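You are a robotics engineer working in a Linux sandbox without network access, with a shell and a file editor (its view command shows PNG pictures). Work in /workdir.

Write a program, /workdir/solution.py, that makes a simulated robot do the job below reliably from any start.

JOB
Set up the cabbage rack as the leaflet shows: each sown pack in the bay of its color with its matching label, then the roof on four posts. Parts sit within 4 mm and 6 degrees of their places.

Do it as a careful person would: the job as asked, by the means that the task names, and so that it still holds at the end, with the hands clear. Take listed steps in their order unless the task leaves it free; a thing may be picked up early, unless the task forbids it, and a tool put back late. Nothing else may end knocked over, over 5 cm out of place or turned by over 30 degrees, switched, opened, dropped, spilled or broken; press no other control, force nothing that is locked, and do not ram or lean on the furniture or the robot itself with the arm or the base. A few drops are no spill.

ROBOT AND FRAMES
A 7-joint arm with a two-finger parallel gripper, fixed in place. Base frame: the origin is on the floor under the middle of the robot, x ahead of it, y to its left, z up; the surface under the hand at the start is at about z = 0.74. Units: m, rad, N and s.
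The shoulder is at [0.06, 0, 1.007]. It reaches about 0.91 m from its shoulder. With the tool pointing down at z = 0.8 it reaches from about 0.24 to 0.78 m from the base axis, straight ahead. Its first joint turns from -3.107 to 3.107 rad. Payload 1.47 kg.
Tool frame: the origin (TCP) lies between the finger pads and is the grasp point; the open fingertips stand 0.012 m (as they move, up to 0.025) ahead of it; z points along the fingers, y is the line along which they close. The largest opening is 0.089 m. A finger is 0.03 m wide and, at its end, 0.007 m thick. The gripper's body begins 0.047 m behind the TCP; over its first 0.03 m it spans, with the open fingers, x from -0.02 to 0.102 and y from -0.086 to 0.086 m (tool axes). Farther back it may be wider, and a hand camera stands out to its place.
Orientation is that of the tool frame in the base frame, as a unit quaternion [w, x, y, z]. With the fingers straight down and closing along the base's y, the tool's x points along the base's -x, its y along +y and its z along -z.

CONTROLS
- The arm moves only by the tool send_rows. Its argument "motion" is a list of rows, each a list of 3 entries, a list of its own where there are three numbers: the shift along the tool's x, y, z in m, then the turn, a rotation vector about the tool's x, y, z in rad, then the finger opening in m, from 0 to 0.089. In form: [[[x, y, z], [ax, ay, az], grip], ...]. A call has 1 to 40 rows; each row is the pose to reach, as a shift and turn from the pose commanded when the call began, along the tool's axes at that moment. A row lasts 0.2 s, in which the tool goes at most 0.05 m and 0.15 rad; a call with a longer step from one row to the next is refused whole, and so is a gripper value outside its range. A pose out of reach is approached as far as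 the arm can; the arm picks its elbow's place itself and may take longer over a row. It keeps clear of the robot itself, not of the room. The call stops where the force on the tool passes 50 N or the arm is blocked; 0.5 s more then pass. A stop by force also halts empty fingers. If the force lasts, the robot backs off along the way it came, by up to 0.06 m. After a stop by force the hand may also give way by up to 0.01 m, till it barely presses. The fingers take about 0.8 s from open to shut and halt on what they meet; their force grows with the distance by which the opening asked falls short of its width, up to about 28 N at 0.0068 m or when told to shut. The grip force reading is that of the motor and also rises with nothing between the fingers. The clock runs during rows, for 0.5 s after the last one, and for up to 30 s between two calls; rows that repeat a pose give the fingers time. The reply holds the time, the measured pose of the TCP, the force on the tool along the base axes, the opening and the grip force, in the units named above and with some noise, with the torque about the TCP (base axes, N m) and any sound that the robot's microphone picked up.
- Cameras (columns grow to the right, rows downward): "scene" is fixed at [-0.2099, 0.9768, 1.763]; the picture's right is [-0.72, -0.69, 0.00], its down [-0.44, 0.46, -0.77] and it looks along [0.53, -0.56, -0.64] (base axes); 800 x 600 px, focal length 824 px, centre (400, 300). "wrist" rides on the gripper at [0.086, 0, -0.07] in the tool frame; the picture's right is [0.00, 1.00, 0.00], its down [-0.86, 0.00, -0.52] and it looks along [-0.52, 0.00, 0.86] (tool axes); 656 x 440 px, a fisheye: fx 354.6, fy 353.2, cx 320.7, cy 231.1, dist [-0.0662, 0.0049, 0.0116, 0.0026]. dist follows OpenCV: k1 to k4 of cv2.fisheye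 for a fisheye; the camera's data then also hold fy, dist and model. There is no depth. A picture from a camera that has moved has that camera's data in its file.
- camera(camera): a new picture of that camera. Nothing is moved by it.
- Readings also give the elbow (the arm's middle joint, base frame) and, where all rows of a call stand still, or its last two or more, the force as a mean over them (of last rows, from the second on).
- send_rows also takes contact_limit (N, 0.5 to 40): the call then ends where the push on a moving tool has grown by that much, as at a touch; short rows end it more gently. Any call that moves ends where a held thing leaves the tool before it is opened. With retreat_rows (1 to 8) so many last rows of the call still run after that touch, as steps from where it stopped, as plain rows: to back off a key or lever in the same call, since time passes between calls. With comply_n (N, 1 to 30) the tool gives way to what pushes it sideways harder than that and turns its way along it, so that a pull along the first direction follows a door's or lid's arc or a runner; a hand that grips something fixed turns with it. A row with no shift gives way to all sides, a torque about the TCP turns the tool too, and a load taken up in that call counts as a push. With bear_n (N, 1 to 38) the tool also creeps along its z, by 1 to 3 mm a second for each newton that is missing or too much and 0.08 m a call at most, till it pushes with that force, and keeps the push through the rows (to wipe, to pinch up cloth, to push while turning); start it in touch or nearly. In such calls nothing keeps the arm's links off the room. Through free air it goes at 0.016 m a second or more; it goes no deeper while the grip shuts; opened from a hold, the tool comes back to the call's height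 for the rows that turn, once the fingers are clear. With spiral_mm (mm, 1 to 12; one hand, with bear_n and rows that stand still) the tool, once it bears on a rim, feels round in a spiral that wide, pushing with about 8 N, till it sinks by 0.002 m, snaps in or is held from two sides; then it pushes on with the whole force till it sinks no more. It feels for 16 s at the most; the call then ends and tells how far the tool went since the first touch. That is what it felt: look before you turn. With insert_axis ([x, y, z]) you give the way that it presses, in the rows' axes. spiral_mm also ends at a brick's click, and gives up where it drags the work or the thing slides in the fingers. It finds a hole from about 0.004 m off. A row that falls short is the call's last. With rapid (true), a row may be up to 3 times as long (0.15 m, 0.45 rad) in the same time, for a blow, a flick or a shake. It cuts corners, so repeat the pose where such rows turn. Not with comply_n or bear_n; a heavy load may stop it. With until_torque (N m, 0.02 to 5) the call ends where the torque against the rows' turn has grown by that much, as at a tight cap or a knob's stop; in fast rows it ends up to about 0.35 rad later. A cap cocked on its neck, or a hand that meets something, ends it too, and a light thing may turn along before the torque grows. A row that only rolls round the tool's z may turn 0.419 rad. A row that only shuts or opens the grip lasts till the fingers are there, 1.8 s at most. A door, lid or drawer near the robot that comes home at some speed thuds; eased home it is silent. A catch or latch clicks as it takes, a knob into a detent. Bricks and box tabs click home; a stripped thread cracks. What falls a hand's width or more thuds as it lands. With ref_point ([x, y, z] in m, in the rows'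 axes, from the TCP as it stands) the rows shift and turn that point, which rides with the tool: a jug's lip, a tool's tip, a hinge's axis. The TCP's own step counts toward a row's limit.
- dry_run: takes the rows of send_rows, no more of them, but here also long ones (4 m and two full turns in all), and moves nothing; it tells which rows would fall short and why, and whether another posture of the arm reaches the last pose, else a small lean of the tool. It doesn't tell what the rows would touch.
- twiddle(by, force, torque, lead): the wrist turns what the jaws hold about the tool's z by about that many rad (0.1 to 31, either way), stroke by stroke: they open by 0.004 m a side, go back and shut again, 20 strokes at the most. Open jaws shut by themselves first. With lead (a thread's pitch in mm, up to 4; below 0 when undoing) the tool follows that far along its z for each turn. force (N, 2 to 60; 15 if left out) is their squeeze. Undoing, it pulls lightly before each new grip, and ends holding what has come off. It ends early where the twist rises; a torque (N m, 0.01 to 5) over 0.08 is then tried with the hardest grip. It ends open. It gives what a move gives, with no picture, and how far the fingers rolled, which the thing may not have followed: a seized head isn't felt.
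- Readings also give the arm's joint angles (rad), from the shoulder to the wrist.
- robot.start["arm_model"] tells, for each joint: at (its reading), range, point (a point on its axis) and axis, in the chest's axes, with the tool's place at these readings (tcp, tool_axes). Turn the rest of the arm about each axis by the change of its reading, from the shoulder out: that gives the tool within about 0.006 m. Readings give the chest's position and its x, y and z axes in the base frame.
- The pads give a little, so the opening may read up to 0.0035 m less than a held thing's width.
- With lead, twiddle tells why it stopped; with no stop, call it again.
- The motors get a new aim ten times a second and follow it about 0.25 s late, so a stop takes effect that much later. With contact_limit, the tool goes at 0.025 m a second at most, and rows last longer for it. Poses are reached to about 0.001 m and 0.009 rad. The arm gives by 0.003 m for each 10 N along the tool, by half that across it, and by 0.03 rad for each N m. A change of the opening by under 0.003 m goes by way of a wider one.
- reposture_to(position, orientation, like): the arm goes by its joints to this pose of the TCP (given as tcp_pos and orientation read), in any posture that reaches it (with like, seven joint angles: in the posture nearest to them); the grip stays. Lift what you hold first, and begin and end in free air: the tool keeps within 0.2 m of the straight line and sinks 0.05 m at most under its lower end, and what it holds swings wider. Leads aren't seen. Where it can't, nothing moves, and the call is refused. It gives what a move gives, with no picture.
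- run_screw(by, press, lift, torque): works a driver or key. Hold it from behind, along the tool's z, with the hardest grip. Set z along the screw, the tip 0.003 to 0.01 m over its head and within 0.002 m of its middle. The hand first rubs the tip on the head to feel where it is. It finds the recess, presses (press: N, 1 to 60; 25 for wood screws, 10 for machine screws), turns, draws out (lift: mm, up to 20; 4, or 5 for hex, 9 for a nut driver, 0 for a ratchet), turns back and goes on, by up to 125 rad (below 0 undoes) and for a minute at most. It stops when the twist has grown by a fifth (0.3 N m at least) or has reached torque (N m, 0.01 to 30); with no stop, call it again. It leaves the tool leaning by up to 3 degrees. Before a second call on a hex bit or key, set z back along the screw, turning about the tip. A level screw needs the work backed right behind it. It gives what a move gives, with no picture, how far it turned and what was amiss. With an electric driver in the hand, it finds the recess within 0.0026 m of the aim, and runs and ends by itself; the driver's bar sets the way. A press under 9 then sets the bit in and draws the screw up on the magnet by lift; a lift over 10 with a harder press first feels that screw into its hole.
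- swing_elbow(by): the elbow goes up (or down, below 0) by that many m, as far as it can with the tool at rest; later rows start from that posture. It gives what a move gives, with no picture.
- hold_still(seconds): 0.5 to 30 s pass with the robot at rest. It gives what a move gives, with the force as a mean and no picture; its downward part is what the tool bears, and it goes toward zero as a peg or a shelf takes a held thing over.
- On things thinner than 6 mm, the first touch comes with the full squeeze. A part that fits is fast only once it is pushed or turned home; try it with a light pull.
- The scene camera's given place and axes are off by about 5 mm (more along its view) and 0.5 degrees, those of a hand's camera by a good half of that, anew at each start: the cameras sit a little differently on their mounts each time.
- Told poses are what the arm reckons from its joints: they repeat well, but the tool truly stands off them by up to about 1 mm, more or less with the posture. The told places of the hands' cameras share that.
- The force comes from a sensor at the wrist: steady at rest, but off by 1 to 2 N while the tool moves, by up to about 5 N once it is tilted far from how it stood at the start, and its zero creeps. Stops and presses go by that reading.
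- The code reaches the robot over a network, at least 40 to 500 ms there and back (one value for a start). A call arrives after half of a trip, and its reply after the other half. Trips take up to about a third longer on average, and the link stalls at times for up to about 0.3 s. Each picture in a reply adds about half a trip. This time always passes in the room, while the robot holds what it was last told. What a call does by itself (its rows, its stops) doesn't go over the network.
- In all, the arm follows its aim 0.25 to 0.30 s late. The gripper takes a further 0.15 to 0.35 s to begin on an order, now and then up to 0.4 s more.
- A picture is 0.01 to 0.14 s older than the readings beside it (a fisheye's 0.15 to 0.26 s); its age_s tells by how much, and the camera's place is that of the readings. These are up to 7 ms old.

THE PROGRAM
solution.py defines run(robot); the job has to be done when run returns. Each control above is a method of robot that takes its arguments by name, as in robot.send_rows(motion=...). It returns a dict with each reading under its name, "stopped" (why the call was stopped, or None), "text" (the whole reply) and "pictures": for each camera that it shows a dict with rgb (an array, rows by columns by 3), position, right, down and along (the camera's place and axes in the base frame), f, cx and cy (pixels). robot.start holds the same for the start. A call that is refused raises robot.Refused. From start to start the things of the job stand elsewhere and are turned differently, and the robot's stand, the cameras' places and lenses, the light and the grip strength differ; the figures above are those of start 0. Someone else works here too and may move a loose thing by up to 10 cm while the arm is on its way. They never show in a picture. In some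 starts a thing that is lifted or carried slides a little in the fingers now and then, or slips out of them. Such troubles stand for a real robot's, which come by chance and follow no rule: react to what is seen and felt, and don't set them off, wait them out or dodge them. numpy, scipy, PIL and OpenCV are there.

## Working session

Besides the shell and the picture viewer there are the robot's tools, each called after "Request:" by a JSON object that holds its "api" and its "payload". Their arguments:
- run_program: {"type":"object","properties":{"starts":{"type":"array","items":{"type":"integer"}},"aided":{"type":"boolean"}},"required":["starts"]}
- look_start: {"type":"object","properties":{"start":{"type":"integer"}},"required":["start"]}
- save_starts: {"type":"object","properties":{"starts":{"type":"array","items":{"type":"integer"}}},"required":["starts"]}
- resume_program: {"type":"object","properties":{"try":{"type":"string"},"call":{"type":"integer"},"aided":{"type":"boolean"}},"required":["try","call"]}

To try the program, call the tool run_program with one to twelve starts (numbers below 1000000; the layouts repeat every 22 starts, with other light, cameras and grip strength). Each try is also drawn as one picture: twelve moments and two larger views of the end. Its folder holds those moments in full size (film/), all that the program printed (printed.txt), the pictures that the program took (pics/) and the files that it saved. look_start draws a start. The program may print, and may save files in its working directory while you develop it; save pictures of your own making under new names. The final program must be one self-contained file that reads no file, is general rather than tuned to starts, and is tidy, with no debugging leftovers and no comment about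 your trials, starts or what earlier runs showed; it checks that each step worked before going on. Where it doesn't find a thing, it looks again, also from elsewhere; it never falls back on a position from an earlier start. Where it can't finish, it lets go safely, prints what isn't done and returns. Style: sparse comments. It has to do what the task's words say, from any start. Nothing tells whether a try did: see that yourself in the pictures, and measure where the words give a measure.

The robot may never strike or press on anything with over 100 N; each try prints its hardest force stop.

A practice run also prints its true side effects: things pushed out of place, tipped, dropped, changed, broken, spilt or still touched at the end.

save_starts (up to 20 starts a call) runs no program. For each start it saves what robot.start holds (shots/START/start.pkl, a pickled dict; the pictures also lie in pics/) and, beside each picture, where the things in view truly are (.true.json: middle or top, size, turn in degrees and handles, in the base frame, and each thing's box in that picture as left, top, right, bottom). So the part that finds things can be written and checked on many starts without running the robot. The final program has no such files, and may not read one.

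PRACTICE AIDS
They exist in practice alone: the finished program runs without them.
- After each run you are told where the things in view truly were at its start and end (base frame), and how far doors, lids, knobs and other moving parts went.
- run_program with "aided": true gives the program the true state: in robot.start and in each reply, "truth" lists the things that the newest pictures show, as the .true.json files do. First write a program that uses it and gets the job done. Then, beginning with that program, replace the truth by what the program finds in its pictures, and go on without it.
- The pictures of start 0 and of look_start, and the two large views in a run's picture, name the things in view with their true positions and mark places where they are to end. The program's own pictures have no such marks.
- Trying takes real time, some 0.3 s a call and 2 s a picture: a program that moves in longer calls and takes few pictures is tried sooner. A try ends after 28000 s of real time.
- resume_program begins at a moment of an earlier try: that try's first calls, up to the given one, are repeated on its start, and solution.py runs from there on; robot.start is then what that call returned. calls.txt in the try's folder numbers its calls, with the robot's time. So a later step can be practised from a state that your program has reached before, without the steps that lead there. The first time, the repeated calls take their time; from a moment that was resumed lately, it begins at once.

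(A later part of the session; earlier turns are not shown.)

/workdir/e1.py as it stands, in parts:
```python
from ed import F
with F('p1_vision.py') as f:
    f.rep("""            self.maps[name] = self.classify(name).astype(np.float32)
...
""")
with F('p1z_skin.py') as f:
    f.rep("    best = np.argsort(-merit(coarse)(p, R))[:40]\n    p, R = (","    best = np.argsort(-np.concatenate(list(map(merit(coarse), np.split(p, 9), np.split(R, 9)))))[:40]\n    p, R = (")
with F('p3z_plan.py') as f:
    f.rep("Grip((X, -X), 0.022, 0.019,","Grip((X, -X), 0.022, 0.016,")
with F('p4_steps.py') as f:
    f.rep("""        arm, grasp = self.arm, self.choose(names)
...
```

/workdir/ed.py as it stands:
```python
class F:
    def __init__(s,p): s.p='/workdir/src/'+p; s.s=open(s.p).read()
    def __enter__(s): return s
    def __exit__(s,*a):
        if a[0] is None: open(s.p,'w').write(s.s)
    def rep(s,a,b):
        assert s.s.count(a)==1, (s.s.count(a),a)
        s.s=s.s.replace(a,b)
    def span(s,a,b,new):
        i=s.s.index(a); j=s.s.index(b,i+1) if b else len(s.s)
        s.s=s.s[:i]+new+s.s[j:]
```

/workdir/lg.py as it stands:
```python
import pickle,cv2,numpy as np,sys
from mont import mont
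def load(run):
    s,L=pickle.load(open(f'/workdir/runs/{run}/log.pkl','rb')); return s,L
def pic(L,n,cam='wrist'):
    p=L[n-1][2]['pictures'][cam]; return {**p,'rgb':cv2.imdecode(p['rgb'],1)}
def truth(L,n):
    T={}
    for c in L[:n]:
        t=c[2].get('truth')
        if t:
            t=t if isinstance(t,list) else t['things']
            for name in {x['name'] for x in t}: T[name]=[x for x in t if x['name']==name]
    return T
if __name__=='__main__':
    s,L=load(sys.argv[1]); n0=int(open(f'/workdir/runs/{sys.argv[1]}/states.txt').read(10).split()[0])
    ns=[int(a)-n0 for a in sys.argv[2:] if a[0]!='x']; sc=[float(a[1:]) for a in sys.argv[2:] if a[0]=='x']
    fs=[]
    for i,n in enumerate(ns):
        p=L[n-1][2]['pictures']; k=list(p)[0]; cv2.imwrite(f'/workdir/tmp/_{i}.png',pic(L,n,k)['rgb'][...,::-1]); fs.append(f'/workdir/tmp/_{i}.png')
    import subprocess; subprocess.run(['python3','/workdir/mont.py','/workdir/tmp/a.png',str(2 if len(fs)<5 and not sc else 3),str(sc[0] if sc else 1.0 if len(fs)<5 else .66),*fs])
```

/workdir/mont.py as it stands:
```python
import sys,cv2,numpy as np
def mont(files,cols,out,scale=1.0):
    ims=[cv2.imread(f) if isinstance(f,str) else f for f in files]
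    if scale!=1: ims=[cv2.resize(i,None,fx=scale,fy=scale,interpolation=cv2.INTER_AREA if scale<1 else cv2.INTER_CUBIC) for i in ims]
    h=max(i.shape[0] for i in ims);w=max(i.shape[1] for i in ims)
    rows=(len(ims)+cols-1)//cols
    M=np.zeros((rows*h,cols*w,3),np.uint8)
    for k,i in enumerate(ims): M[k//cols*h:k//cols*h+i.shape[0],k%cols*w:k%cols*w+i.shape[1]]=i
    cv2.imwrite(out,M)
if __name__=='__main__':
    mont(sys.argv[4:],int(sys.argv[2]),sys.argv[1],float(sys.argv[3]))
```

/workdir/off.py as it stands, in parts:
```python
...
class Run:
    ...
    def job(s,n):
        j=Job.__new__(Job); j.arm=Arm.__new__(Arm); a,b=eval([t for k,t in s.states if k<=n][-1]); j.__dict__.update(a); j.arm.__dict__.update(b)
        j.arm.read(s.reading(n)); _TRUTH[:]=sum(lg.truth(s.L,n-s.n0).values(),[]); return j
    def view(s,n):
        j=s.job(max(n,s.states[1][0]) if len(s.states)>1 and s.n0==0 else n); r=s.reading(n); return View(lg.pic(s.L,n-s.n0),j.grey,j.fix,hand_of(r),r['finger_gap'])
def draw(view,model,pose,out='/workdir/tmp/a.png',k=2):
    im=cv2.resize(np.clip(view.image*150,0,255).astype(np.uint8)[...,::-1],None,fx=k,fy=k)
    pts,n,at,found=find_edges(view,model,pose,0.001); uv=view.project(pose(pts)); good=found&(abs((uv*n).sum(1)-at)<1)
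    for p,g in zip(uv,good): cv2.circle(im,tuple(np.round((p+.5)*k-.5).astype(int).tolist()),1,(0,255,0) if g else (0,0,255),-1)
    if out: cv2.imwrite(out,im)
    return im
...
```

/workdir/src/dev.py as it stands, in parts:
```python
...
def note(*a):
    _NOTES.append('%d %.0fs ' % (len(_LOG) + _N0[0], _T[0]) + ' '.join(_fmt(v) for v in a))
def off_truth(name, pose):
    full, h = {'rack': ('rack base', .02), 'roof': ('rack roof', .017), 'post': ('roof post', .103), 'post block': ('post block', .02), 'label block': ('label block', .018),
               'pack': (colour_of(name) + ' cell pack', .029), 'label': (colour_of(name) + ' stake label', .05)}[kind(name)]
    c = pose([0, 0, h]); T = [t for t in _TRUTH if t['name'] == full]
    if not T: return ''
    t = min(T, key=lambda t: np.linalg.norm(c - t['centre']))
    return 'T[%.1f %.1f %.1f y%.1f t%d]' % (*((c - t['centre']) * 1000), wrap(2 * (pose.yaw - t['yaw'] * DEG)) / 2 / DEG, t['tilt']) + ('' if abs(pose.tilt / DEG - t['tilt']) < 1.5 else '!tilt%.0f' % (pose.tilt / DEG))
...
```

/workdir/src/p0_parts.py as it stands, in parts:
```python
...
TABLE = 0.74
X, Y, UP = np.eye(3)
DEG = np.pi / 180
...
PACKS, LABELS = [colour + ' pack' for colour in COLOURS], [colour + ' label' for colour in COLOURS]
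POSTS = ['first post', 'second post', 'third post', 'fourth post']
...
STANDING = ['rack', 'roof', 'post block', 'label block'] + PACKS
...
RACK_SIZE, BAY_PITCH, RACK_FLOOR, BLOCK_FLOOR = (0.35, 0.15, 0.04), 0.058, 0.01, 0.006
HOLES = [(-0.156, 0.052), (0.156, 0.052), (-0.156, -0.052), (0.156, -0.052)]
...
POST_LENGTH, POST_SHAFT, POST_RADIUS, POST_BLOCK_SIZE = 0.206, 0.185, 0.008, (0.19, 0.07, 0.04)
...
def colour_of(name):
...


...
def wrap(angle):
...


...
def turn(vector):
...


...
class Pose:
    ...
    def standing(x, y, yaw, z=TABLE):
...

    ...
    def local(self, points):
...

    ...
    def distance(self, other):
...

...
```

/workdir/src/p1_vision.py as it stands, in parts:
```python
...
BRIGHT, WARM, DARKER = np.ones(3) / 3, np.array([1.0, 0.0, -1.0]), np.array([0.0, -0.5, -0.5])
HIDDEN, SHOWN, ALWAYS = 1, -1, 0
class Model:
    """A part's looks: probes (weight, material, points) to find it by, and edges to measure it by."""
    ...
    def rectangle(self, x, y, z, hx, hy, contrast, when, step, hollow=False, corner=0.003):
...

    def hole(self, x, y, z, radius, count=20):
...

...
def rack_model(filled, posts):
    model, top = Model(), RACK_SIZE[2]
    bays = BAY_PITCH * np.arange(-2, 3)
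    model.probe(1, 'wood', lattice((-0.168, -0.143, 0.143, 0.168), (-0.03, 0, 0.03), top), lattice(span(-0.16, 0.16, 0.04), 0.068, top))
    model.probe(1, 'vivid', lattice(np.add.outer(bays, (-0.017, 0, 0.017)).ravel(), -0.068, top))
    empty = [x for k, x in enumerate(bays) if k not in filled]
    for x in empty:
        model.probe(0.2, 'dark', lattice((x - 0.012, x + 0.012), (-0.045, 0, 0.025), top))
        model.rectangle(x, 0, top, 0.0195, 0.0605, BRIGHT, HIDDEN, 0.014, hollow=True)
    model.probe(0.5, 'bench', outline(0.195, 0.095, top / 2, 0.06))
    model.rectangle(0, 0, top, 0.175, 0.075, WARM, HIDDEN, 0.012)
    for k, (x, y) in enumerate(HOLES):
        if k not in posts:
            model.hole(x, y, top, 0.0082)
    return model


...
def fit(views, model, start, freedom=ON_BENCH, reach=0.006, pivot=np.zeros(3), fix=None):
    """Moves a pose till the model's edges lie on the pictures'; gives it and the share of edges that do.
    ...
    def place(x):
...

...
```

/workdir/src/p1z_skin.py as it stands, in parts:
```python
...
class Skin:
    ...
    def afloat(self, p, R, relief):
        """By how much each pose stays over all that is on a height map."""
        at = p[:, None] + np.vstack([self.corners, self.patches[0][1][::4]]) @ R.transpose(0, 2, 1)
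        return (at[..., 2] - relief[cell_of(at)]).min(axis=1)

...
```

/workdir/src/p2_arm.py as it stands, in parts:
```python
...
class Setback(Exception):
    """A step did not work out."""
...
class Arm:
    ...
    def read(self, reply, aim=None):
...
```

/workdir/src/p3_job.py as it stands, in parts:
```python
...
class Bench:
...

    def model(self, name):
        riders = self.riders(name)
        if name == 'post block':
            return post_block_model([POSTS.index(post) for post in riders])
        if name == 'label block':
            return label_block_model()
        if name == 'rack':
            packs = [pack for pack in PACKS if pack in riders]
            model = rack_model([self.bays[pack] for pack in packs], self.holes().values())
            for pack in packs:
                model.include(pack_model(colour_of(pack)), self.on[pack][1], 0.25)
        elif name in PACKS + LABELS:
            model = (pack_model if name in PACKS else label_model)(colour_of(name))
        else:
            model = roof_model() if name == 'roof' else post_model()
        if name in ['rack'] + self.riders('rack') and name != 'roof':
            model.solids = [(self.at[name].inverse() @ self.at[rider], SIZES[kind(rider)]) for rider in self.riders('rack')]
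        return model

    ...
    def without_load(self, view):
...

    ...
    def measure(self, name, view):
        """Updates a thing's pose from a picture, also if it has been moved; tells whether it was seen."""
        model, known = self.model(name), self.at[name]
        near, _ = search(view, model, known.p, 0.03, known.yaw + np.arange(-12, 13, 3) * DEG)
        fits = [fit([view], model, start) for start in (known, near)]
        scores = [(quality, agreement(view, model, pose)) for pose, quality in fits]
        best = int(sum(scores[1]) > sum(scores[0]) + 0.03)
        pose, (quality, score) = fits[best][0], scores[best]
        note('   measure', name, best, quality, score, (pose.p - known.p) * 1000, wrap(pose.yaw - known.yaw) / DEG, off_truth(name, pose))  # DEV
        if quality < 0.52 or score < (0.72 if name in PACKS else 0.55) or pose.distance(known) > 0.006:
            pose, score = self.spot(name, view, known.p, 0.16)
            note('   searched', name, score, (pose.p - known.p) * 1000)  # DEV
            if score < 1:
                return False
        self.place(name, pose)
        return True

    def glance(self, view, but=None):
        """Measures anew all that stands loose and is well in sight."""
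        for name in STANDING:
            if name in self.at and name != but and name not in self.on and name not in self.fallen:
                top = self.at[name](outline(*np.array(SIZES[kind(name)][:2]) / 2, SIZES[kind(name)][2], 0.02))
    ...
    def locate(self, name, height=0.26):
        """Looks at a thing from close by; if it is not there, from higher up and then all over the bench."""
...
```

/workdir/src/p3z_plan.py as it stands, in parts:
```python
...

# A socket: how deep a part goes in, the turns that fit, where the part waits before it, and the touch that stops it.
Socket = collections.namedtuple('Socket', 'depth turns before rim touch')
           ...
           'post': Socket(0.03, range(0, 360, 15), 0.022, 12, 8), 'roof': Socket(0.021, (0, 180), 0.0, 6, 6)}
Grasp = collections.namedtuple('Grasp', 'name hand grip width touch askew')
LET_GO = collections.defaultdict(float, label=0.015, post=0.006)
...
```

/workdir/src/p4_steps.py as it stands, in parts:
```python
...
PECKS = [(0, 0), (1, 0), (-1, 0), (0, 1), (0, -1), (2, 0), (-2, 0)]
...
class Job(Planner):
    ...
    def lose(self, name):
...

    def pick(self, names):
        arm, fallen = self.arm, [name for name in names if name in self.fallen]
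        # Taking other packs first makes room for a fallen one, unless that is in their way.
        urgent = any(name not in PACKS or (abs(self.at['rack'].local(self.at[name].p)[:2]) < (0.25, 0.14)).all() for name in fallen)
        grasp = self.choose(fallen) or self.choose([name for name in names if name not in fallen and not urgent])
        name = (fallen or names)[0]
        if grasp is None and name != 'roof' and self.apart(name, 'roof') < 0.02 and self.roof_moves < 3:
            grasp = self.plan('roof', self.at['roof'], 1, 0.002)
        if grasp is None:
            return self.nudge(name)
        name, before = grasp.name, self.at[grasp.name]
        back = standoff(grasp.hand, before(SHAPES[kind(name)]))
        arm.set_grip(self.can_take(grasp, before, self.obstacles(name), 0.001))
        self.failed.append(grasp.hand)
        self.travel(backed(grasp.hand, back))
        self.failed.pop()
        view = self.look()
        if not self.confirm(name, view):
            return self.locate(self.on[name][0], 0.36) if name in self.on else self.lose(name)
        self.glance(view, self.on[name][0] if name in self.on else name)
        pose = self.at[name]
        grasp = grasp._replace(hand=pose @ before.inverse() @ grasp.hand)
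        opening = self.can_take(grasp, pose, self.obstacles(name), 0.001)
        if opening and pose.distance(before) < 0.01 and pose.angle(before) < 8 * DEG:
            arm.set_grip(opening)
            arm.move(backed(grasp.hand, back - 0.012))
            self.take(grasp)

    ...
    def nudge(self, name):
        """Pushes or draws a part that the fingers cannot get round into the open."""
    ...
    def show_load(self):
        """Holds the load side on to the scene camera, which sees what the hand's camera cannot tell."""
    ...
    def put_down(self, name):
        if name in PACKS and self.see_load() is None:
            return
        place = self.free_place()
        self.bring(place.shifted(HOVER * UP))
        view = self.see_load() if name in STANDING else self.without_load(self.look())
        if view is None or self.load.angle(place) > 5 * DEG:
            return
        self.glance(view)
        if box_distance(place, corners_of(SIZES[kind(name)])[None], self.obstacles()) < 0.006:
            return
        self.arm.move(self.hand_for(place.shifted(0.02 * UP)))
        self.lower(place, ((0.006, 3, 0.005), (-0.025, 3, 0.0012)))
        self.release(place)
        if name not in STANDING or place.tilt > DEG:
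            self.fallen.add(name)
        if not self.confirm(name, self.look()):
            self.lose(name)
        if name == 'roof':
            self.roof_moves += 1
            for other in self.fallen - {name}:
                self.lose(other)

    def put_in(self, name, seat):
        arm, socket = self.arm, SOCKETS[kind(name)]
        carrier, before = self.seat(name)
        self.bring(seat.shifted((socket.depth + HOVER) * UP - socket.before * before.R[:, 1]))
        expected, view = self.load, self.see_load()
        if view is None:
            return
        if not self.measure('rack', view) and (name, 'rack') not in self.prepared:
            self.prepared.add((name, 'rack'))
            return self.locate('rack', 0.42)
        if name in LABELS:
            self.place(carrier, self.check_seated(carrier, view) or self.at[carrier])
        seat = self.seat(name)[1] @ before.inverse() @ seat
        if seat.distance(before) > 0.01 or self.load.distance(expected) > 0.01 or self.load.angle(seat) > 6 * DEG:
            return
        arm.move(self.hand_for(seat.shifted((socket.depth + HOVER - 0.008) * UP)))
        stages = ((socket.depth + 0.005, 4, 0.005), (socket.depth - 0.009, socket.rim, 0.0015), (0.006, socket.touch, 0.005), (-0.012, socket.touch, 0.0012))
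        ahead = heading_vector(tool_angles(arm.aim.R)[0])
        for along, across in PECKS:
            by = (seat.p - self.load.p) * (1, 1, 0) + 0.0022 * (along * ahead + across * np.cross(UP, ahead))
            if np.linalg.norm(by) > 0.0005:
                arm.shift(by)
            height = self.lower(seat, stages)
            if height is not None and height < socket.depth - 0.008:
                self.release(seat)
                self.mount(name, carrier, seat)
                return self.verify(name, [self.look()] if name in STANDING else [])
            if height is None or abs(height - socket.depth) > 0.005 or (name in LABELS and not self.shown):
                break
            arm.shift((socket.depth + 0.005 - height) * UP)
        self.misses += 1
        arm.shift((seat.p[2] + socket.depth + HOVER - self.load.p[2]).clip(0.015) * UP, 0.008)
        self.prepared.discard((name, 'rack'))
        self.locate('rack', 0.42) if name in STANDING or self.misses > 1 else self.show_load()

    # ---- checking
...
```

```bash
cd /workdir && sed -n '/^416 894s STEP pick/,$p' runs/032_start89/notes.txt | cut -c1-170 | sed -n 10,42p; grep -E "^41[0-6] " runs/032_start89/notes.txt | grep -E "measure" | cut -c1-170; python3 lg.py 032_start89 426 428 x1
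```

```text
428 917s    measure rack 1 0 0.206 [28 28 -0.0007] 12 T[31.2 29.3 0.0 y11.4 t0]
428 917s    searched rack 0.136 [133 7.92 -0.0007]
430 920s    measure rack 0 0 0 [0 0 0] 0 T[3.2 1.3 0.0 y-0.6 t0]
430 920s    searched rack 0.124 [146 23.6 -0.0007]
432 923s survey 17.9 0.42 rac 0.14
434 928s survey 55.9 0.42 rac 0.23
436 933s survey -16.1 0.42 rac 0.23
438 938s survey -34.2 0.66 rac 0.24
440 945s survey 37.9 0.42 rac 0.24
442 949s survey -2.1 0.42 rac 0.24
444 955s survey 77.9 0.42 rac 0.31
446 963s survey -37.1 0.42 rac 0.31
448 966s survey -62.1 0.42 rac 0.31
448 966s SETBACK not found: rack
450 969s STEP carry
451 969s    held roof 0.903 0.98 [0.305 -1.88 -2.21] [-0.486 0.0959 -0.0477] T[0.1 -0.5 0.4 y-0.1 t39]
451 969s STEP carry
453 976s    held roof 0.893 0.981 [0.147 -0.0463 -0.213] [-0.209 -0.0415 -0.0398] T[0.5 0.1 0.3 y0.5 t0]
453 976s    measure rack 0 0.521 0.344 [-0.375 0.0111 0] 0.138 T[2.8 1.3 0.0 y-0.4 t0]
453 976s    searched rack 0.238 [107 10.4 -0.0007]
458 986s    lowered [-0.0031 0.466 10.3] [0 -0.3 1.4] 0.0205
461 990s    seated roof 0.35 [1.16 -2.73 -1.05] 1.34 True T[-1.6 2.1 -12.0 y1.6 t4]!tilt1
463 993s    seated roof 0.389 [1.17 -3.6 3.24] 1.37 True T[-2.5 1.7 -7.8 y1.8 t4]!tilt1
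465 996s    seated roof 0.271 [2.21 -0.68 1.02] 0.7 True T[0.6 0.9 -10.0 y1.3 t4]!tilt1
465 996s STEP find_again roof
468 1000s    hunt roof 0.894 [0.617 0.179 0.951] [0.0642 0.0324 0.997] T[0.7 1.7 -0.8 y0.2 t4]
474 1009s    hunted roof 0.999 [0.644 0.153 0.98] [-0.997 -0.0722 0.0282] T[17.2 -28.6 17.2 y40.5 t4]!tilt88
474 1009s STEP pick ['roof']
474 1009s    nudge roof [0.547 0.196 1] [49.8 -0 0] False [0.045 0 0]
477 1018s    confirm roof 0.0245 [-1.07 6.91 0] T[16.2 -21.8 17.2 y40.9 t4]!tilt88
477 1018s STEP find_again roof
480 1025s    hunt roof 0.995 [0.655 0.169 0.998] [-0.957 -0.264 0.118] T[47.6 -2.7 36.5 y48.0 t4]!tilt83
486 1033s    hunted roof 0.997 [0.594 0.174 0.979] [-0.883 0.379 -0.277] T[-26.3 -13.0 13.4 y-81.4 t4]!tilt106
414 892s    measure rack 0 0.557 0.848 [0.0272 1.09 0.0002] -0.068 T[3.2 1.3 0.0 y-0.6 t0]
```

View /workdir/tmp/a.png

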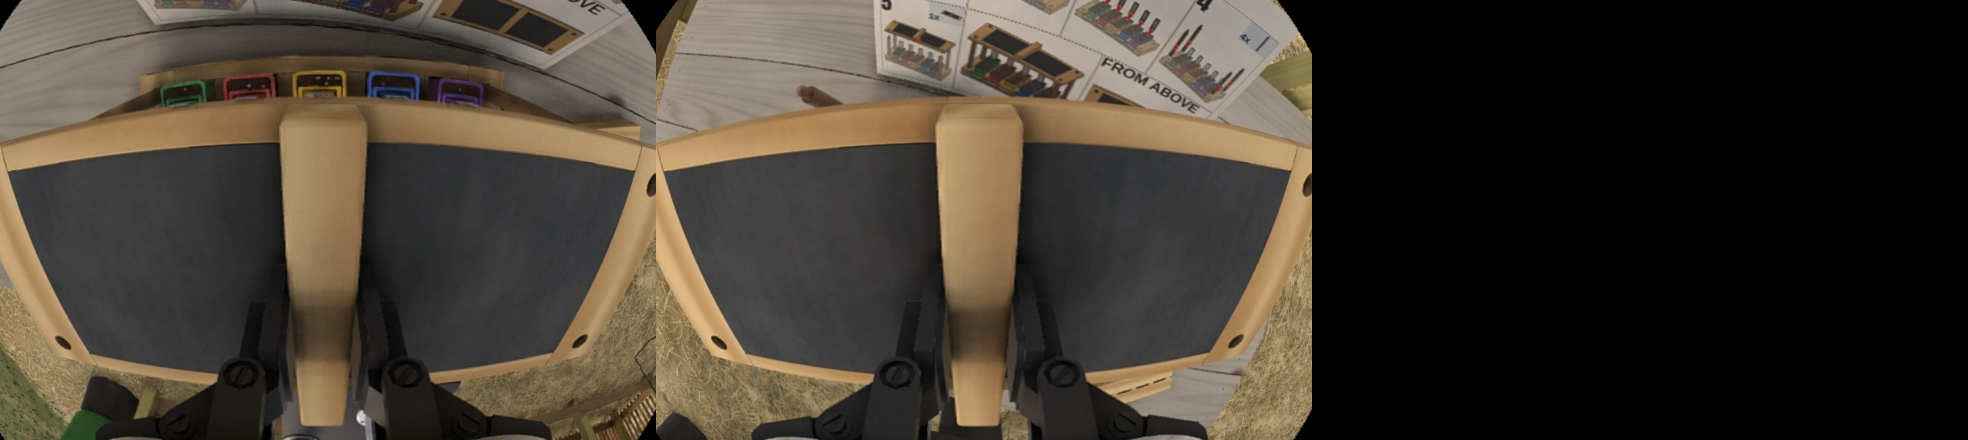

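```bash
cd /workdir && grep -E "measure rack|calibrated|STEP prep|lowered" runs/032_start89/notes.txt | cut -c1-130 | awk 'NR<=3 || NR>28' | head -40; python3 - <<'E'
from off import *
r=Run('032_start89'); v=r.view(414); j=r.job(416)
a=draw(v,j.model('rack'),j.at['rack'],out=None,k=2)
cv2.imwrite('tmp/a.png',a[150:750,300:1100])
E
```

```text
13 36s    measure rack 0 0.931 0.988 [-0.805 -0.571 0] 0.0388 T[4.4 2.1 0.0 y0.4 t0]
21 56s calibrated [-0.693 -0.62 -0.209 -9.44 2 1.05] 0.933 T[0.8 0.6 0.0 y0.3 t0]
31 76s    measure rack 0 0.896 0.929 [0.28 -0.132 0.0007] 0.0309 T[1.1 0.5 0.0 y0.4 t0]
326 705s    lowered [0.845 -0.941 0.514] [-0.1 -0.4 0.8] 0.0019
330 714s STEP prepare post
342 740s    measure rack 0 0.617 0.772 [0.331 0.0064 0] 0.66 T[2.2 0.8 0.0 y0.9 t0]
347 752s    lowered [1.69 0.358 0.0127] [0 -0.1 1.5] 0.0159
361 780s    measure rack 0 0.578 0.749 [0.066 0.604 0.0003] 0.0572 T[2.3 1.4 0.0 y0.9 t0]
364 786s    lowered [2.86 0.139 30] [-1 -0.1 10] 0.0159
369 796s    lowered [1.35 0.543 0.0216] [0.2 -1 0.8] 0.0157
383 828s    measure rack 0 0.556 0.966 [0.0094 0.0846 0.0004] -0.022 T[2.3 1.5 0.0 y0.9 t0]
388 839s    lowered [0.433 0.0979 -0.0106] [0.3 -0.3 0.9] 0.0159
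402 869s    measure rack 0 0.493 0.828 [-0.0568 -0.63 0.0004] 0.0326 T[2.2 0.9 0.0 y1.0 t0]
408 882s    lowered [1.85 -0.756 -0.0299] [0.4 -0.3 0.6] 0.0159
412 889s STEP prepare roof
414 892s    measure rack 0 0.557 0.848 [0.0272 1.09 0.0002] -0.068 T[3.2 1.3 0.0 y-0.6 t0]
426 914s    measure rack 0 0.567 0.364 [-1.06 -0.759 0] 0.962 T[2.1 0.5 0.0 y0.4 t0]
428 917s    measure rack 1 0 0.206 [28 28 -0.0007] 12 T[31.2 29.3 0.0 y11.4 t0]
430 920s    measure rack 0 0 0 [0 0 0] 0 T[3.2 1.3 0.0 y-0.6 t0]
453 976s    measure rack 0 0.521 0.344 [-0.375 0.0111 0] 0.138 T[2.8 1.3 0.0 y-0.4 t0]
458 986s    lowered [-0.0031 0.466 10.3] [0 -0.3 1.4] 0.0205
517 1095s    measure rack 0 0.121 0.161 [-0.85 -1.27 0] 1.37 T[2.3 0.0 0.0 y0.8 t0]
523 1106s    measure rack 0 0.522 0.365 [-0.58 -0.0397 0] -0.0126 T[2.6 1.3 0.0 y-0.6 t0]
527 1114s    lowered [1.08 0.642 10.7] [0 -0.1 1.4] 0.0205
```

View /workdir/tmp/a.png

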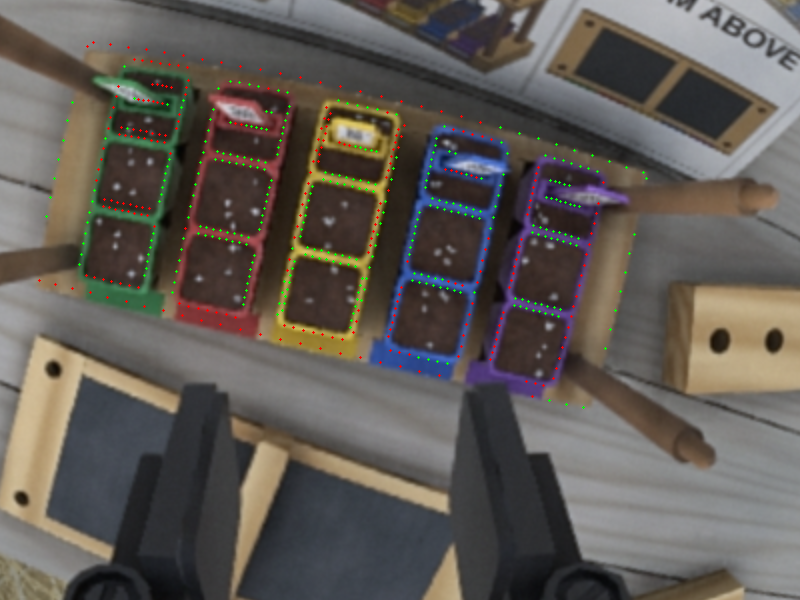

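```bash
cd /workdir && cat > tr1.py <<'E'
from off import *
import glob,re,sys
from multiprocessing import Pool
def one(d):
    name=d.split('/')[-1]; r=Run(name); out=[]
    notes=open(d+'/notes.txt').read().split('\n')
    post=[int(l.split()[0]) for l in notes if 'STEP prepare post' in l]
    if not post: return out
    for l in notes:
        m=re.match(r'(\d+) \d+s +measure rack \d ([\d.]+) ([\d.]+) .*(T\[.*\])',l)
        if m and int(m[1])>post[0] and .3<float(m[2])<.75:
            n=int(m[1]); j=r.job(n); v=r.view(n)
            if j.held: j.without_load(v)
            model=j.model('rack'); k=j.at['rack']
            res=[]
            for dy,dx,dyaw in [(0,0,0),(0,0,1.5),(0,0,-1.5),(0,.003,0),(0,-.003,0),(.003,0,0),(-.003,0,0)]:
                p,q=fit([v],model,k@Pose([dx,dy,0],turn(dyaw*DEG*UP))); res.append((q,off_truth('rack',p)))
            b=max(range(len(res)),key=lambda i:res[i][0])
            out.append('%s %d %s | %.2f %s | best %d %.2f %s'%(name[-2:],n,j.held.name[-4:] if j.held else '-',*res[0],b,*res[b]))
    return out
with Pool(8) as p:
    for o in p.map(one,sorted(glob.glob('runs/032_start*'))):
        for l in o: print(l)
E
python3 tr1.py 2>&1 | awk '{ if ($13-$5>0.03) print }' | head -40; nproc
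```

```text
89 361 post | 0.58 T[2.3 1.5 0.0 y0.9 t0] | best 2 0.60 T[3.0 1.0 0.0 y-0.7 t0]
89 383 post | 0.56 T[2.3 1.5 0.0 y0.9 t0] | best 2 0.59 T[3.1 1.2 0.0 y-0.5 t0]
89 402 post | 0.49 T[2.2 0.9 0.0 y1.0 t0] | best 2 0.61 T[3.2 0.2 0.0 y-0.5 t0]
89 414 - | 0.56 T[3.2 1.3 0.0 y-0.6 t0] | best 2 0.56 T[3.2 1.3 0.0 y-0.6 t0]
89 453 roof | 0.52 T[2.8 1.3 0.0 y-0.4 t0] | best 6 0.61 T[2.0 0.3 0.0 y0.8 t0]
89 523 roof | 0.56 T[2.6 1.3 0.0 y-0.6 t0] | best 6 0.56 T[2.3 0.1 0.0 y0.5 t0]
90 292 post | 0.64 T[-1.4 -0.7 0.0 y-0.4 t0] | best 6 0.66 T[-1.4 -2.0 0.0 y-0.5 t0]
90 330 post | 0.60 T[-1.4 -1.4 0.0 y-0.4 t0] | best 1 0.60 T[-1.5 -2.0 0.0 y-0.3 t0]
90 359 - | 0.73 T[-2.3 -0.7 0.0 y-0.3 t0] | best 2 0.74 T[-2.3 -0.7 0.0 y-0.3 t0]
91 370 post | 0.67 T[-0.0 -1.3 0.0 y0.7 t0] | best 2 0.67 T[-0.0 -1.3 0.0 y0.7 t0]
91 392 post | 0.69 T[-0.1 0.1 0.0 y0.6 t0] | best 2 0.73 T[-0.2 -0.0 0.0 y0.3 t0]
91 412 post | 0.63 T[-0.0 0.0 0.0 y0.6 t0] | best 4 0.63 T[-0.0 0.0 0.0 y0.6 t0]
91 442 - | 0.71 T[0.0 -0.6 0.0 y0.4 t0] | best 4 0.71 T[0.0 -0.6 0.0 y0.4 t0]
91 454 roof | 0.73 T[-0.1 -1.2 0.0 y0.3 t0] | best 1 0.73 T[-0.3 0.2 0.0 y0.6 t0]
97 315 post | 0.75 T[1.6 -0.2 0.0 y-0.2 t0] | best 5 0.75 T[1.9 -0.2 0.0 y-0.0 t0]
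99 294 post | 0.65 T[0.1 -1.3 0.0 y-0.3 t0] | best 2 0.69 T[-0.0 -2.5 0.0 y-0.3 t0]
99 357 post | 0.67 T[0.1 -0.9 0.0 y-0.2 t0] | best 2 0.68 T[0.1 -0.9 0.0 y-0.2 t0]
99 368 - | 0.71 T[0.1 -1.1 0.0 y-0.4 t0] | best 1 0.71 T[0.1 -1.1 0.0 y-0.4 t0]
99 385 - | 0.74 T[0.2 -1.0 0.0 y-0.2 t0] | best 1 0.74 T[0.2 -1.0 0.0 y-0.2 t0]
99 395 roof | 0.67 T[-0.1 -0.7 0.0 y-0.2 t0] | best 1 0.71 T[-0.0 -0.8 0.0 y-0.2 t0]
2
```

```bash
cd /workdir && python3 - <<'E'
from off import *
r=Run('032_start89')
for n in (342,414):
    j=r.job(n); T=lg.truth(r.L,n); rk=T['rack base'][0]; R=Pose.standing(*rk['centre'][:2],rk['yaw']*DEG)
    if R.R[:,0]@j.at['rack'].R[:,0]<0: R=R@Pose([0,0,0],turn(np.pi*UP))
    print(n,rk['centre'],rk['yaw'])
    for p in PACKS:
        t=T[colour_of(p)+' cell pack'][0]; w=j.on[p][1]
        print(p,np.round((w([0,0,.029])-[(j.bays[p]-2)*.058,0,.039])*1000,1),round(w.yaw/DEG,1),round(w.tilt/DEG,1),'true',np.round((R.local(t['centre'])-[(j.bays[p]-2)*.058,0,.039])*1000,1),round(wrap(2*(t['yaw']*DEG-R.yaw))/2/DEG,1))
E
grep -E "measure rack" runs/032_start89/notes.txt | cut -c1-130 | awk 'NR>2 && NR<=24' | awk '{print $1,$6,$7,$(NF-4),$(NF-3),$(NF-1)}' | paste - - -
```

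```text
342 [0.615, 0.179, 0.76] -85.0
green pack [ 0.7  1.6 -0. ] 0.5 1.2 true [-1.3  1.2  0. ] 1.0
red pack [-0.7 -1.5  0.7] 0.3 0.2 true [-1.1  1.2  0. ] 0.0
yellow pack [ 0.3 -0.1  0. ] -0.1 0.7 true [-1.8  2.2  0. ] 1.0
blue pack [ 0.2 -0.   0.5] 0.1 0.4 true [0.4 1.9 0. ] 0.0
purple pack [-0.6 -0.1 -0.2] -0.0 1.0 true [1.5 0.8 0. ] 0.0
414 [0.615, 0.179, 0.76] -85.0
green pack [ 0.7  1.6 -0. ] 0.5 1.2 true [-1.3  1.2  0. ] 1.0
red pack [-0.7 -1.5  0.7] 0.3 0.2 true [-1.1  1.2  0. ] 0.0
yellow pack [ 0.3 -0.1  0. ] -0.1 0.7 true [-1.8  2.2  0. ] 1.0
blue pack [ 0.2 -0.   0.5] 0.1 0.4 true [0.4 1.9 0. ] 0.0
purple pack [-0.6 -0.1 -0.2] -0.0 1.0 true [1.5 0.8 0. ] 0.0
50 0.691 0.963 T[0.9 0.4 y0.3	68 0.677 0.905 T[1.1 1.0 y0.3	86 0.649 0.871 T[1.4 1.0 y0.1
107 0.677 0.894 T[1.7 0.3 y0.5	146 0.629 0.718 T[2.0 0.5 y0.1	194 0.657 0.839 T[3.9 0.8 y0.1
244 0.697 0.886 T[1.9 0.5 y0.0	259 0.682 0.952 T[1.7 0.6 y-0.0	280 0.519 0.778 T[0.4 -0.1 y0.1
298 0.525 0.875 T[0.7 0.8 y0.3	316 0.492 0.935 T[2.1 0.5 y0.3	318 0.608 0.9 T[1.1 1.0 y0.4
320 0.587 0.915 T[1.9 0.8 y0.2	342 0.617 0.772 T[2.2 0.8 y0.9	361 0.578 0.749 T[2.3 1.4 y0.9
383 0.556 0.966 T[2.3 1.5 y0.9	402 0.493 0.828 T[2.2 0.9 y1.0	414 0.557 0.848 T[3.2 1.3 y-0.6
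426 0.567 0.364 T[2.1 0.5 y0.4	428 0 0.206 T[31.2 29.3 y11.4	430 0 0 T[3.2 1.3 y-0.6
453 0.521 0.344 T[2.8 1.3 y-0.4		
```

```bash
cd /workdir && cat > tr1.py <<'E'
from off import *
import glob,re,sys,pickle
def bare(j,rods=True):
    m=Model(); top=RACK_SIZE[2]
    m.rectangle(0,0,top,.175,.075,WARM,HIDDEN,.005)
    holes=j.holes().values()
    for k,(x,y) in enumerate(HOLES):
        if k not in holes: m.hole(x,y,top,.0082,24)
        elif rods: m.rods.append((np.array([x,y,0]),top+.003,top+.06,POST_RADIUS,False))
    m.solids=j.model('rack').solids
    return m
rows=[]
for d in sorted(glob.glob('runs/032_start*'))+sorted(glob.glob('runs/031_start*')):
    name=d.split('/')[-1]
    try: r=Run(name)
    except Exception: continue
    if r.n0: continue
    notes=open(d+'/notes.txt').read().split('\n')
    post=[int(l.split()[0]) for l in notes if 'STEP prepare post' in l]
    if not post: continue
    n0=r.states[1][0]; ref=r.job(n0).at['rack']; t0=lg.truth(r.L,n0)['rack base'][0]
    for l in notes:
        m=re.match(r'(\d+) \d+s +measure rack \d ([\d.]+) ([\d.]+) .*(T\[.*\])',l)
        if m and int(m[1])>post[0] and .3<float(m[2]):
            n=int(m[1]); j=r.job(n); v=r.view(n); t=lg.truth(r.L,n)['rack base'][0]
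            if t['centre']!=t0['centre'] or t['yaw']!=t0['yaw']: continue
            if j.held: j.without_load(v)
            p,q=fit([v],j.model('rack'),j.at['rack'])
            res=[(p,q)]+[fit([v],bare(j,rods),p,reach=reach) for rods in (0,1) for reach in (.004,)]
            H=np.c_[HOLES,np.zeros(4)]
            if j.held and j.held.name in POSTS: H=H[[min({0,1,2,3}-set(j.holes().values()))]]
            e=[np.linalg.norm(p(H)-ref(H),axis=1).max()*1000 for p,q in res]
            rows.append((name[-2:],n,j.held.name[-4:] if j.held else '-',e,[q for p,q in res]))
for k in ('post','-','roof'):
    E=np.array([r[3] for r in rows if r[2]==k]); Q=np.array([r[4] for r in rows if r[2]==k])
    print(k,len(E),'mean',E.mean(0).round(2),'max',E.max(0).round(1),'q',Q.mean(0).round(2),Q.min(0).round(2))
for r in rows:
    if r[3][2]>2: print(r[:3],np.round(r[3],1),np.round(r[4],2))
E
python3 tr1.py 2>&1 | tail -30
```

```text
post 38 mean [1.41 1.27 1.29] max [6.2 6.2 7.9] q [0.7  0.68 0.7 ] [0.4 0.  0. ]
- 10 mean [1.85 0.41 0.39] max [5.1 0.6 0.6] q [0.73 0.87 0.87] [0.56 0.82 0.83]
roof 12 mean [1.65 1.11 1.1 ] max [4.6 1.8 1.8] q [0.73 0.96 0.95] [0.52 0.78 0.78]
('12', 325, 'post') [6.2 6.2 7.9] [0.4  0.   0.35]
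('12', 331, 'post') [5.8 5.8 6.1] [0.44 0.   0.38]
('t7', 329, 'post') [2.3 2.3 2.3] [0.6 0.  0. ]
('t7', 334, 'post') [2.3 2.7 2.7] [0.75 1.   1.  ]
```

```bash
cd /workdir && cp -r src old/src_032 && python3 - <<'E'
from ed import F
with F('p1_vision.py') as f:
    f.rep("model.rectangle(0, 0, top, 0.175, 0.075, WARM, HIDDEN, 0.012)","model.rectangle(0, 0, top, 0.175, 0.075, WARM, HIDDEN, 0.006)")
with F('p3_job.py') as f:
    f.rep("    def model(self, name):\n","    def model(self, name, laden=True):\n")
    f.rep("            for pack in packs:\n                model.include","            for pack in packs if laden else ():\n                model.include")
    f.rep("""        if quality < 0.52 or score < (0.72 if name in PACKS else 0.55) or pose.distance(known) > 0.006:
""","""        least = 0.72 if name in PACKS else 0.25 if self.held and self.held.name == 'roof' else 0.55
        if quality < 0.5 or score < least or pose.distance(known) > 0.006:
""")
    f.rep("""            if score < 1:
                return False
        self.place(name, pose)
""","""            if score < 1:
                return False
        if name == 'rack':
            # The packs have play in their bays, so the rack's own edges decide.
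            own, quality = fit([view], self.model(name, laden=False), pose, reach=0.004)
            note('   own edges', quality, (own.p - pose.p) * 1000, off_truth(name, own))  # DEV
            pose = own if quality > 0.6 else pose
        self.place(name, pose)
""")
E
grep -n "lowered" runs/03[012]_start*/notes.txt | grep -E "0\.0(19|20)[0-9]*$" | cut -d: -f1,3 | sed 's/runs.//; s/.notes.txt//' | cut -c1-100; echo; for d in runs/032_start*; do sed -n '/STEP prepare post/,/STEP prepare roof/p' $d/notes.txt | grep lowered | awk '{printf "%s ", $6}' | tr -d ']'; echo; done
```

```text
031_start17:449 930s    lowered [0.778 0.406 -0.115] [-0.2 0.4 0.9] 0.0199
032_start89:458 986s    lowered [-0.0031 0.466 10.3] [0 -0.3 1.4] 0.0205
032_start89:527 1114s    lowered [1.08 0.642 10.7] [0 -0.1 1.4] 0.0205
032_start90:404 949s    lowered [0.106 -0.408 0.038] [-0.2 0.7 0.1] 0.0201
032_start91:489 1067s    lowered [0.747 -0.145 -0.0211] [0 -0.3 -0.1] 0.0201
032_start94:399 772s    lowered [1.49 0.322 1.63] [1.1 -0.7 0.3] 0.0201


0.0127 30 0.0216 -0.0106 -0.0299 
-0.024 -0.007 -0.437 -0.453 
0.0059 0.104 -0.242 0.0213 


-2.9 0.0012 -0.0238 0.0121 


0.139 0.0036 

0.29 3.26 -0.332 -0.27 
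```

```bash
cd /workdir && python3 - <<'E'
from ed import F
with F('p1z_skin.py') as f:
    f.rep("np.vstack([self.corners, self.patches[0][1][::4]])","np.vstack([self.corners] + [points[::4] for _, points, _ in self.patches])")
with F('p3z_plan.py') as f:
    f.span("# A socket: how deep","Grasp = collections","""# A socket: its depth, how near to its floor counts as in, the turns that fit, how far before it the part waits,
# and the forces that stop the part at the rim and further down.
Socket = collections.namedtuple('Socket', 'depth home turns before rim touch')
SOCKETS = {'pack': Socket(0.03, 0.022, (0,), 0.0, 4, 5), 'label': Socket(0.036, 0.028, (0, 180), 0.043, 4, 3),
           'post': Socket(0.03, 0.022, range(0, 360, 15), 0.022, 12, 8), 'roof': Socket(0.021, 0.005, (0, 180), 0.0, 4, 6)}
""")
with F('p4_steps.py') as f:
    f.rep("""            self.prepared.add((name, 'rack'))
            return self.locate('rack', 0.42)
""","""            self.prepared.add((name, 'rack'))
            return self.relocate_rack()
""")
    f.rep("for along, across in PECKS:","for along, across in np.roll(PECKS, -self.misses * (name == 'roof'), axis=0):")
    f.rep("height < socket.depth - 0.008:","height < socket.home:")
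    f.rep("""        self.prepared.discard((name, 'rack'))
        self.locate('rack', 0.42) if name in STANDING or self.misses > 1 else self.show_load()
""","""        if name != 'roof':
            self.prepared.discard((name, 'rack'))
            self.relocate_rack() if name in PACKS or self.misses > 1 else self.show_load()

    def relocate_rack(self):
        \"\"\"Looks for the rack again; the roof has to be set aside for that, as it fills the picture.\"\"\"
        if self.held.name == 'roof':
            self.aside = True
        else:
            self.locate('rack', 0.42)
""")
    f.rep("""            self.roof_moves += 1
""","""            self.roof_moves += 1
            self.prepared.discard(name)
""")
    f.rep("""        if grasp is None:
            return self.nudge(name)
""","""        if grasp is None and self.at[name].p[2] > TABLE + 0.15:
            self.lose(name)
            raise Setback('the %s cannot be got at' % name)
        if grasp is None:
            return self.nudge(name)
""")
E
grep -n "def span" -A6 ed.py; sed -n '/^Socket = /,/^Grasp/p' src/p3z_plan.py | tail -3 | cut -c1-100; grep -n -B3 -A14 "STOP" runs/032_start92/notes.txt | cut -c1-230 | head -48
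```

```text
9:    def span(s,a,b,new):
10-        i=s.s.index(a); j=s.s.index(b,i+1) if b else len(s.s)
11-        s.s=s.s[:i]+new+s.s[j:]
SOCKETS = {'pack': Socket(0.03, 0.022, (0,), 0.0, 4, 5), 'label': Socket(0.036, 0.028, (0, 180), 0.0
           'post': Socket(0.03, 0.022, range(0, 360, 15), 0.022, 12, 8), 'roof': Socket(0.021, 0.005
Grasp = collections.namedtuple('Grasp', 'name hand grip width touch askew')
28-48 96s    measure purple pack 0 0.688 0.996 [0.147 0.0614 0.0002] -0.0176 T[3.3 -2.6 0.0 y-0.4 t0]
29-49 99s    gripped purple pack 0.0418 [-0.2 -0.3 2.3] [-0.217 -0.162 0.0999]
30-50 101s STEP carry
31:51 103s    STOP stopped in row 7: the held thing left the tool; the commanded pose is now the measured one [0.495 0.5 0.894] [0.58 -0.0345 0.863] [-0.2 0.1 0.2] 0 [0.384 0.916 0.845 1.14 -0.658 1.35 -1.75]
32-51 103s SETBACK the arm was stopped on its way
33-52 104s LOST purple pack [0.497 0.499 0.837]
34-54 106s STEP find_again purple pack
35-56 112s    reposture [0.819 0.099 0.035 1.4 0 1.6 0.002]
36-59 116s    hunt purple pack 0.991 [0.433 0.63 0.757] [0.993 0 0.12] T[0.3 -0.3 0.4 y-0.3 t83]
37-65 124s    measure yellow pack 0 0.978 0.962 [-1.36 -1.64 0.0001] 0.117 T[-1.2 -2.0 0.0 y-0.7 t0]
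38-65 124s    measure green pack 0 1 0.929 [-0.473 -2.25 0.0001] -0.079 T[-0.9 -2.3 0.0 y-0.1 t0]
39-65 124s    hunted purple pack 0.921 [0.432 0.629 0.757] [-0.993 -0 0.12] T[-0.9 -1.4 0.4 y-0.4 t83]
40-65 124s STEP pick ['blue pack', 'purple pack', 'green pack', 'yellow pack']
41-65 124s    plan purple pack 2 0.004 [-14.3 26.6 30] [9.96 39.7 2.47] 0.0624 False
42-68 132s    confirm purple pack 0.979 [0.602 2.31 0] T[-0.1 1.0 0.4 y-0.8 t83]
43-71 139s    gripped purple pack 0.0583 [0.3 0.1 2.2] [0.205 0.798 0.835]
44-72 141s STEP carry
45-73 141s    free place 2 0.03 True 90 [0.445 0.547 0.795]
46-76 152s    measure yellow pack 0 0.388 0.344 [34.1 -6.26 0.0004] -3.48 T[33.0 -8.2 0.0 y-4.2 t0]
47-76 152s    searched yellow pack 0.443 [3.52 55.6 -0.0001]
48-79 157s    lowered [0.243 0.598 1.93] [0.2 -0.1 0.4] 0.0583
49:81 161s    STOP None [0.394 0.559 0.852] [0.379 0.574 0.871] [0.1 -0.3 -0.3] 0.0824 [1.3 1.38 0.051 0.337 -0.817 1.86 -1.26]
50-81 161s SETBACK the arm was stopped on its way
51-84 164s    measure green pack 0 0 0 [0 0 0] 0 T[-0.9 -2.3 0.0 y-0.1 t0]
52-84 164s    searched green pack 0.314 [-113 -129 -0.0001]
53-84 164s    measure yellow pack 1 0.568 0.48 [22.5 -3.76 -0] 0.487 T[21.3 -5.7 0.0 y-0.2 t0]
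54-84 164s    searched yellow pack 0.474 [22.6 -3.77 -0.0001]
55-84 164s    measure purple pack 0 0.213 0.301 [-14.6 12.7 7.68] 0.841 T[-13.5 10.9 7.8 y1.6 t83]
56-84 164s    searched purple pack 0.359 [64.5 -153 -54.6]
57-84 164s STEP pick ['purple pack', 'blue pack', 'green pack', 'yellow pack']
58-84 164s    plan blue pack 0 0.004 [-0 0 56.8] [35.5 0 -0] 0.042 False
59-87 174s    measure blue pack 0 0.839 0.981 [-1.25 1.1 0.0002] -0.211 T[-1.5 -0.0 0.0 y-0.8 t0]
60-87 174s    measure green pack 0 0.978 0.972 [-0.236 2.74 0.0001] 0.0401 T[-1.2 0.4 0.0 y-0.1 t0]
61-90 178s    measure blue pack 0 0.859 0.948 [0.351 0.203 0.0004] -0.0878 T[-1.1 0.2 0.0 y-0.8 t0]
62-91 180s    gripped blue pack 0.041 [0.3 -0.4 -0.1] [0.355 0.201 0.5]
63-92 182s STEP carry
--
101-161 312s STEP carry
102-162 312s    free place 1 0.03 True -75 [0.427 0.524 0.74]
103-167 323s    lowered [0.212 0.0542 1.1] [0.4 -0.2 0.8] 0.0418
104:169 327s    STOP None [0.459 0.512 0.823] [0.48 0.505 0.846] [0.6 -0.4 0] 0.0655 [0.618 1.34 0.251 0.44 0.405 1.74 1.06]
105-169 327s SETBACK the arm was stopped on its way
106-172 330s    measure purple pack 0 0.631 0.891 [-0.988 3.51 0.0001] -0.303 T[-1.9 2.8 0.0 y-0.3 t0]
107-172 330s STEP pick ['purple pack']
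108-172 330s    plan purple pack 0 0.004 [-0 -0 56.8] [-20.3 0 0] 0.042 False
109-175 334s    measure purple pack 0 0.816 0.99 [1.97 -0.543 0.0003] -0.196 T[0.1 2.2 0.0 y-0.5 t0]
110-178 338s    measure purple pack 0 0.641 0.971 [0.115 0.262 0.0002] -0.102 T[0.2 2.5 0.0 y-0.6 t0]
111-179 341s    gripped purple pack 0.0418 [0.6 -0.4 0.2] [0.326 -0.025 0.2]
```

```bash
cd /workdir && grep -vE "measure|searched|seated|own edges" runs/032_start92/notes.txt | grep -n "" | sed -n '/STEP pick.*label/,$p' | tail -62 | head -30 | cut -d: -f2- | cut -c1-210; cat tj.py
```

```text
346 675s LOST green label [0.423 -0.102 0.833]
348 677s STEP find_again green label
351 682s    hunt green label 0.877 [0.43 -0.051 0.753] [0 1 -0] T[-0.6 3.0 -0.0 y-0.3 t90]
357 689s    hunted green label 0.9 [0.43 -0.0516 0.753] [0 1 0] T[-1.2 2.4 0.5 y-0.5 t90]
357 689s STEP pick ['yellow label', 'green label']
357 689s    plan green label 0 0.004 [0 33.3 85.3] [-172 -24 0] 0.022 True
360 701s    confirm green label 0.649 [4.56 -4.54 0] T[3.4 -2.3 0.5 y-0.4 t90]
365 710s    gripped green label 0.022 [0 -0.6 0.8] [0.33 -0.232 -6.1]
366 712s STEP carry
369 724s    held label by edges [0.789 0.934] [2.12 1.72 -0.889] 1.04 T[-1.1 -0.9 -3.1 y-0.3 t0] T[1.8 0.5 -4.0 y0.1 t0]
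375 736s    lowered [0.834 0.664 -3.87] [0 -0.5 1.7] 0.022
379 745s    reposture [0.232 0.101 0.143 1.4 -0.014 1.6 0.007]
381 748s STEP pick ['yellow label']
381 748s    plan yellow label 0 0.004 [-0 -0 93] [2 0 -0] 0.022 False
386 760s    gripped yellow label 0.022 [-0.2 -0.4 0.8] [-0.708 -0.425 0.3]
387 763s STEP carry
387 763s SABOTAGE row 13 of 18
389 769s    STOP sabotage [0.595 0.0825 0.926] [0.596 0.0817 0.927] [-0.2 -0.5 0.7] 0.0158 [0.089 0.272 0.072 1.81 -0.024 1.05 0.316]
389 769s SETBACK the arm was stopped on its way
390 770s LOST yellow label [0.596 0.0823 0.833]
392 772s STEP find_again yellow label
395 776s    hunt yellow label 0.792 [0.607 0.025 0.82] [0 1 -0] T[-0.9 4.0 10.7 y-0.9 t90]
401 785s    hunted yellow label 0.793 [0.608 0.023 0.809] [0 1 -0] T[-0.2 2.0 0.5 y-0.2 t90]
401 785s STEP pick ['yellow label']
401 785s    plan yellow label 1 0.004 [-0 33.6 18.9] [37.8 28 0] 0.022 True
404 793s    confirm yellow label 0.778 [-1.07 -0.489 0] T[-0.8 0.9 0.5 y-1.1 t90]
408 802s    gripped yellow label 0.022 [0.5 -1.5 3] [-0.0744 -0.582 -5.73]
409 804s STEP carry
409 804s    free place 1 0.03 True 75 [0.464 -0.198 0.741]
414 814s    lowered [0.559 -0.0842 0.547] [-0.1 -0.9 0.9] 0.022
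import sys,lg,numpy as np
from off import *
R=Run(sys.argv[1]); a,b=map(int,sys.argv[2:4])
for n in range(a,b+1):
    name,kw,r=R.L[n-1-R.n0]
    if 'tcp_pos' in r:
        h=hand_of(r); print(n,name[:6],len(kw.get('motion',[])),np.round(h.p,3),np.round(tool_angles(h.R)/DEG),np.round(r['joint angles'],2),'pred j6 %.2f tw %.2f'%(forearm(h)[2],wrist_twist(h)),str(r['stopped'])[:30])
```

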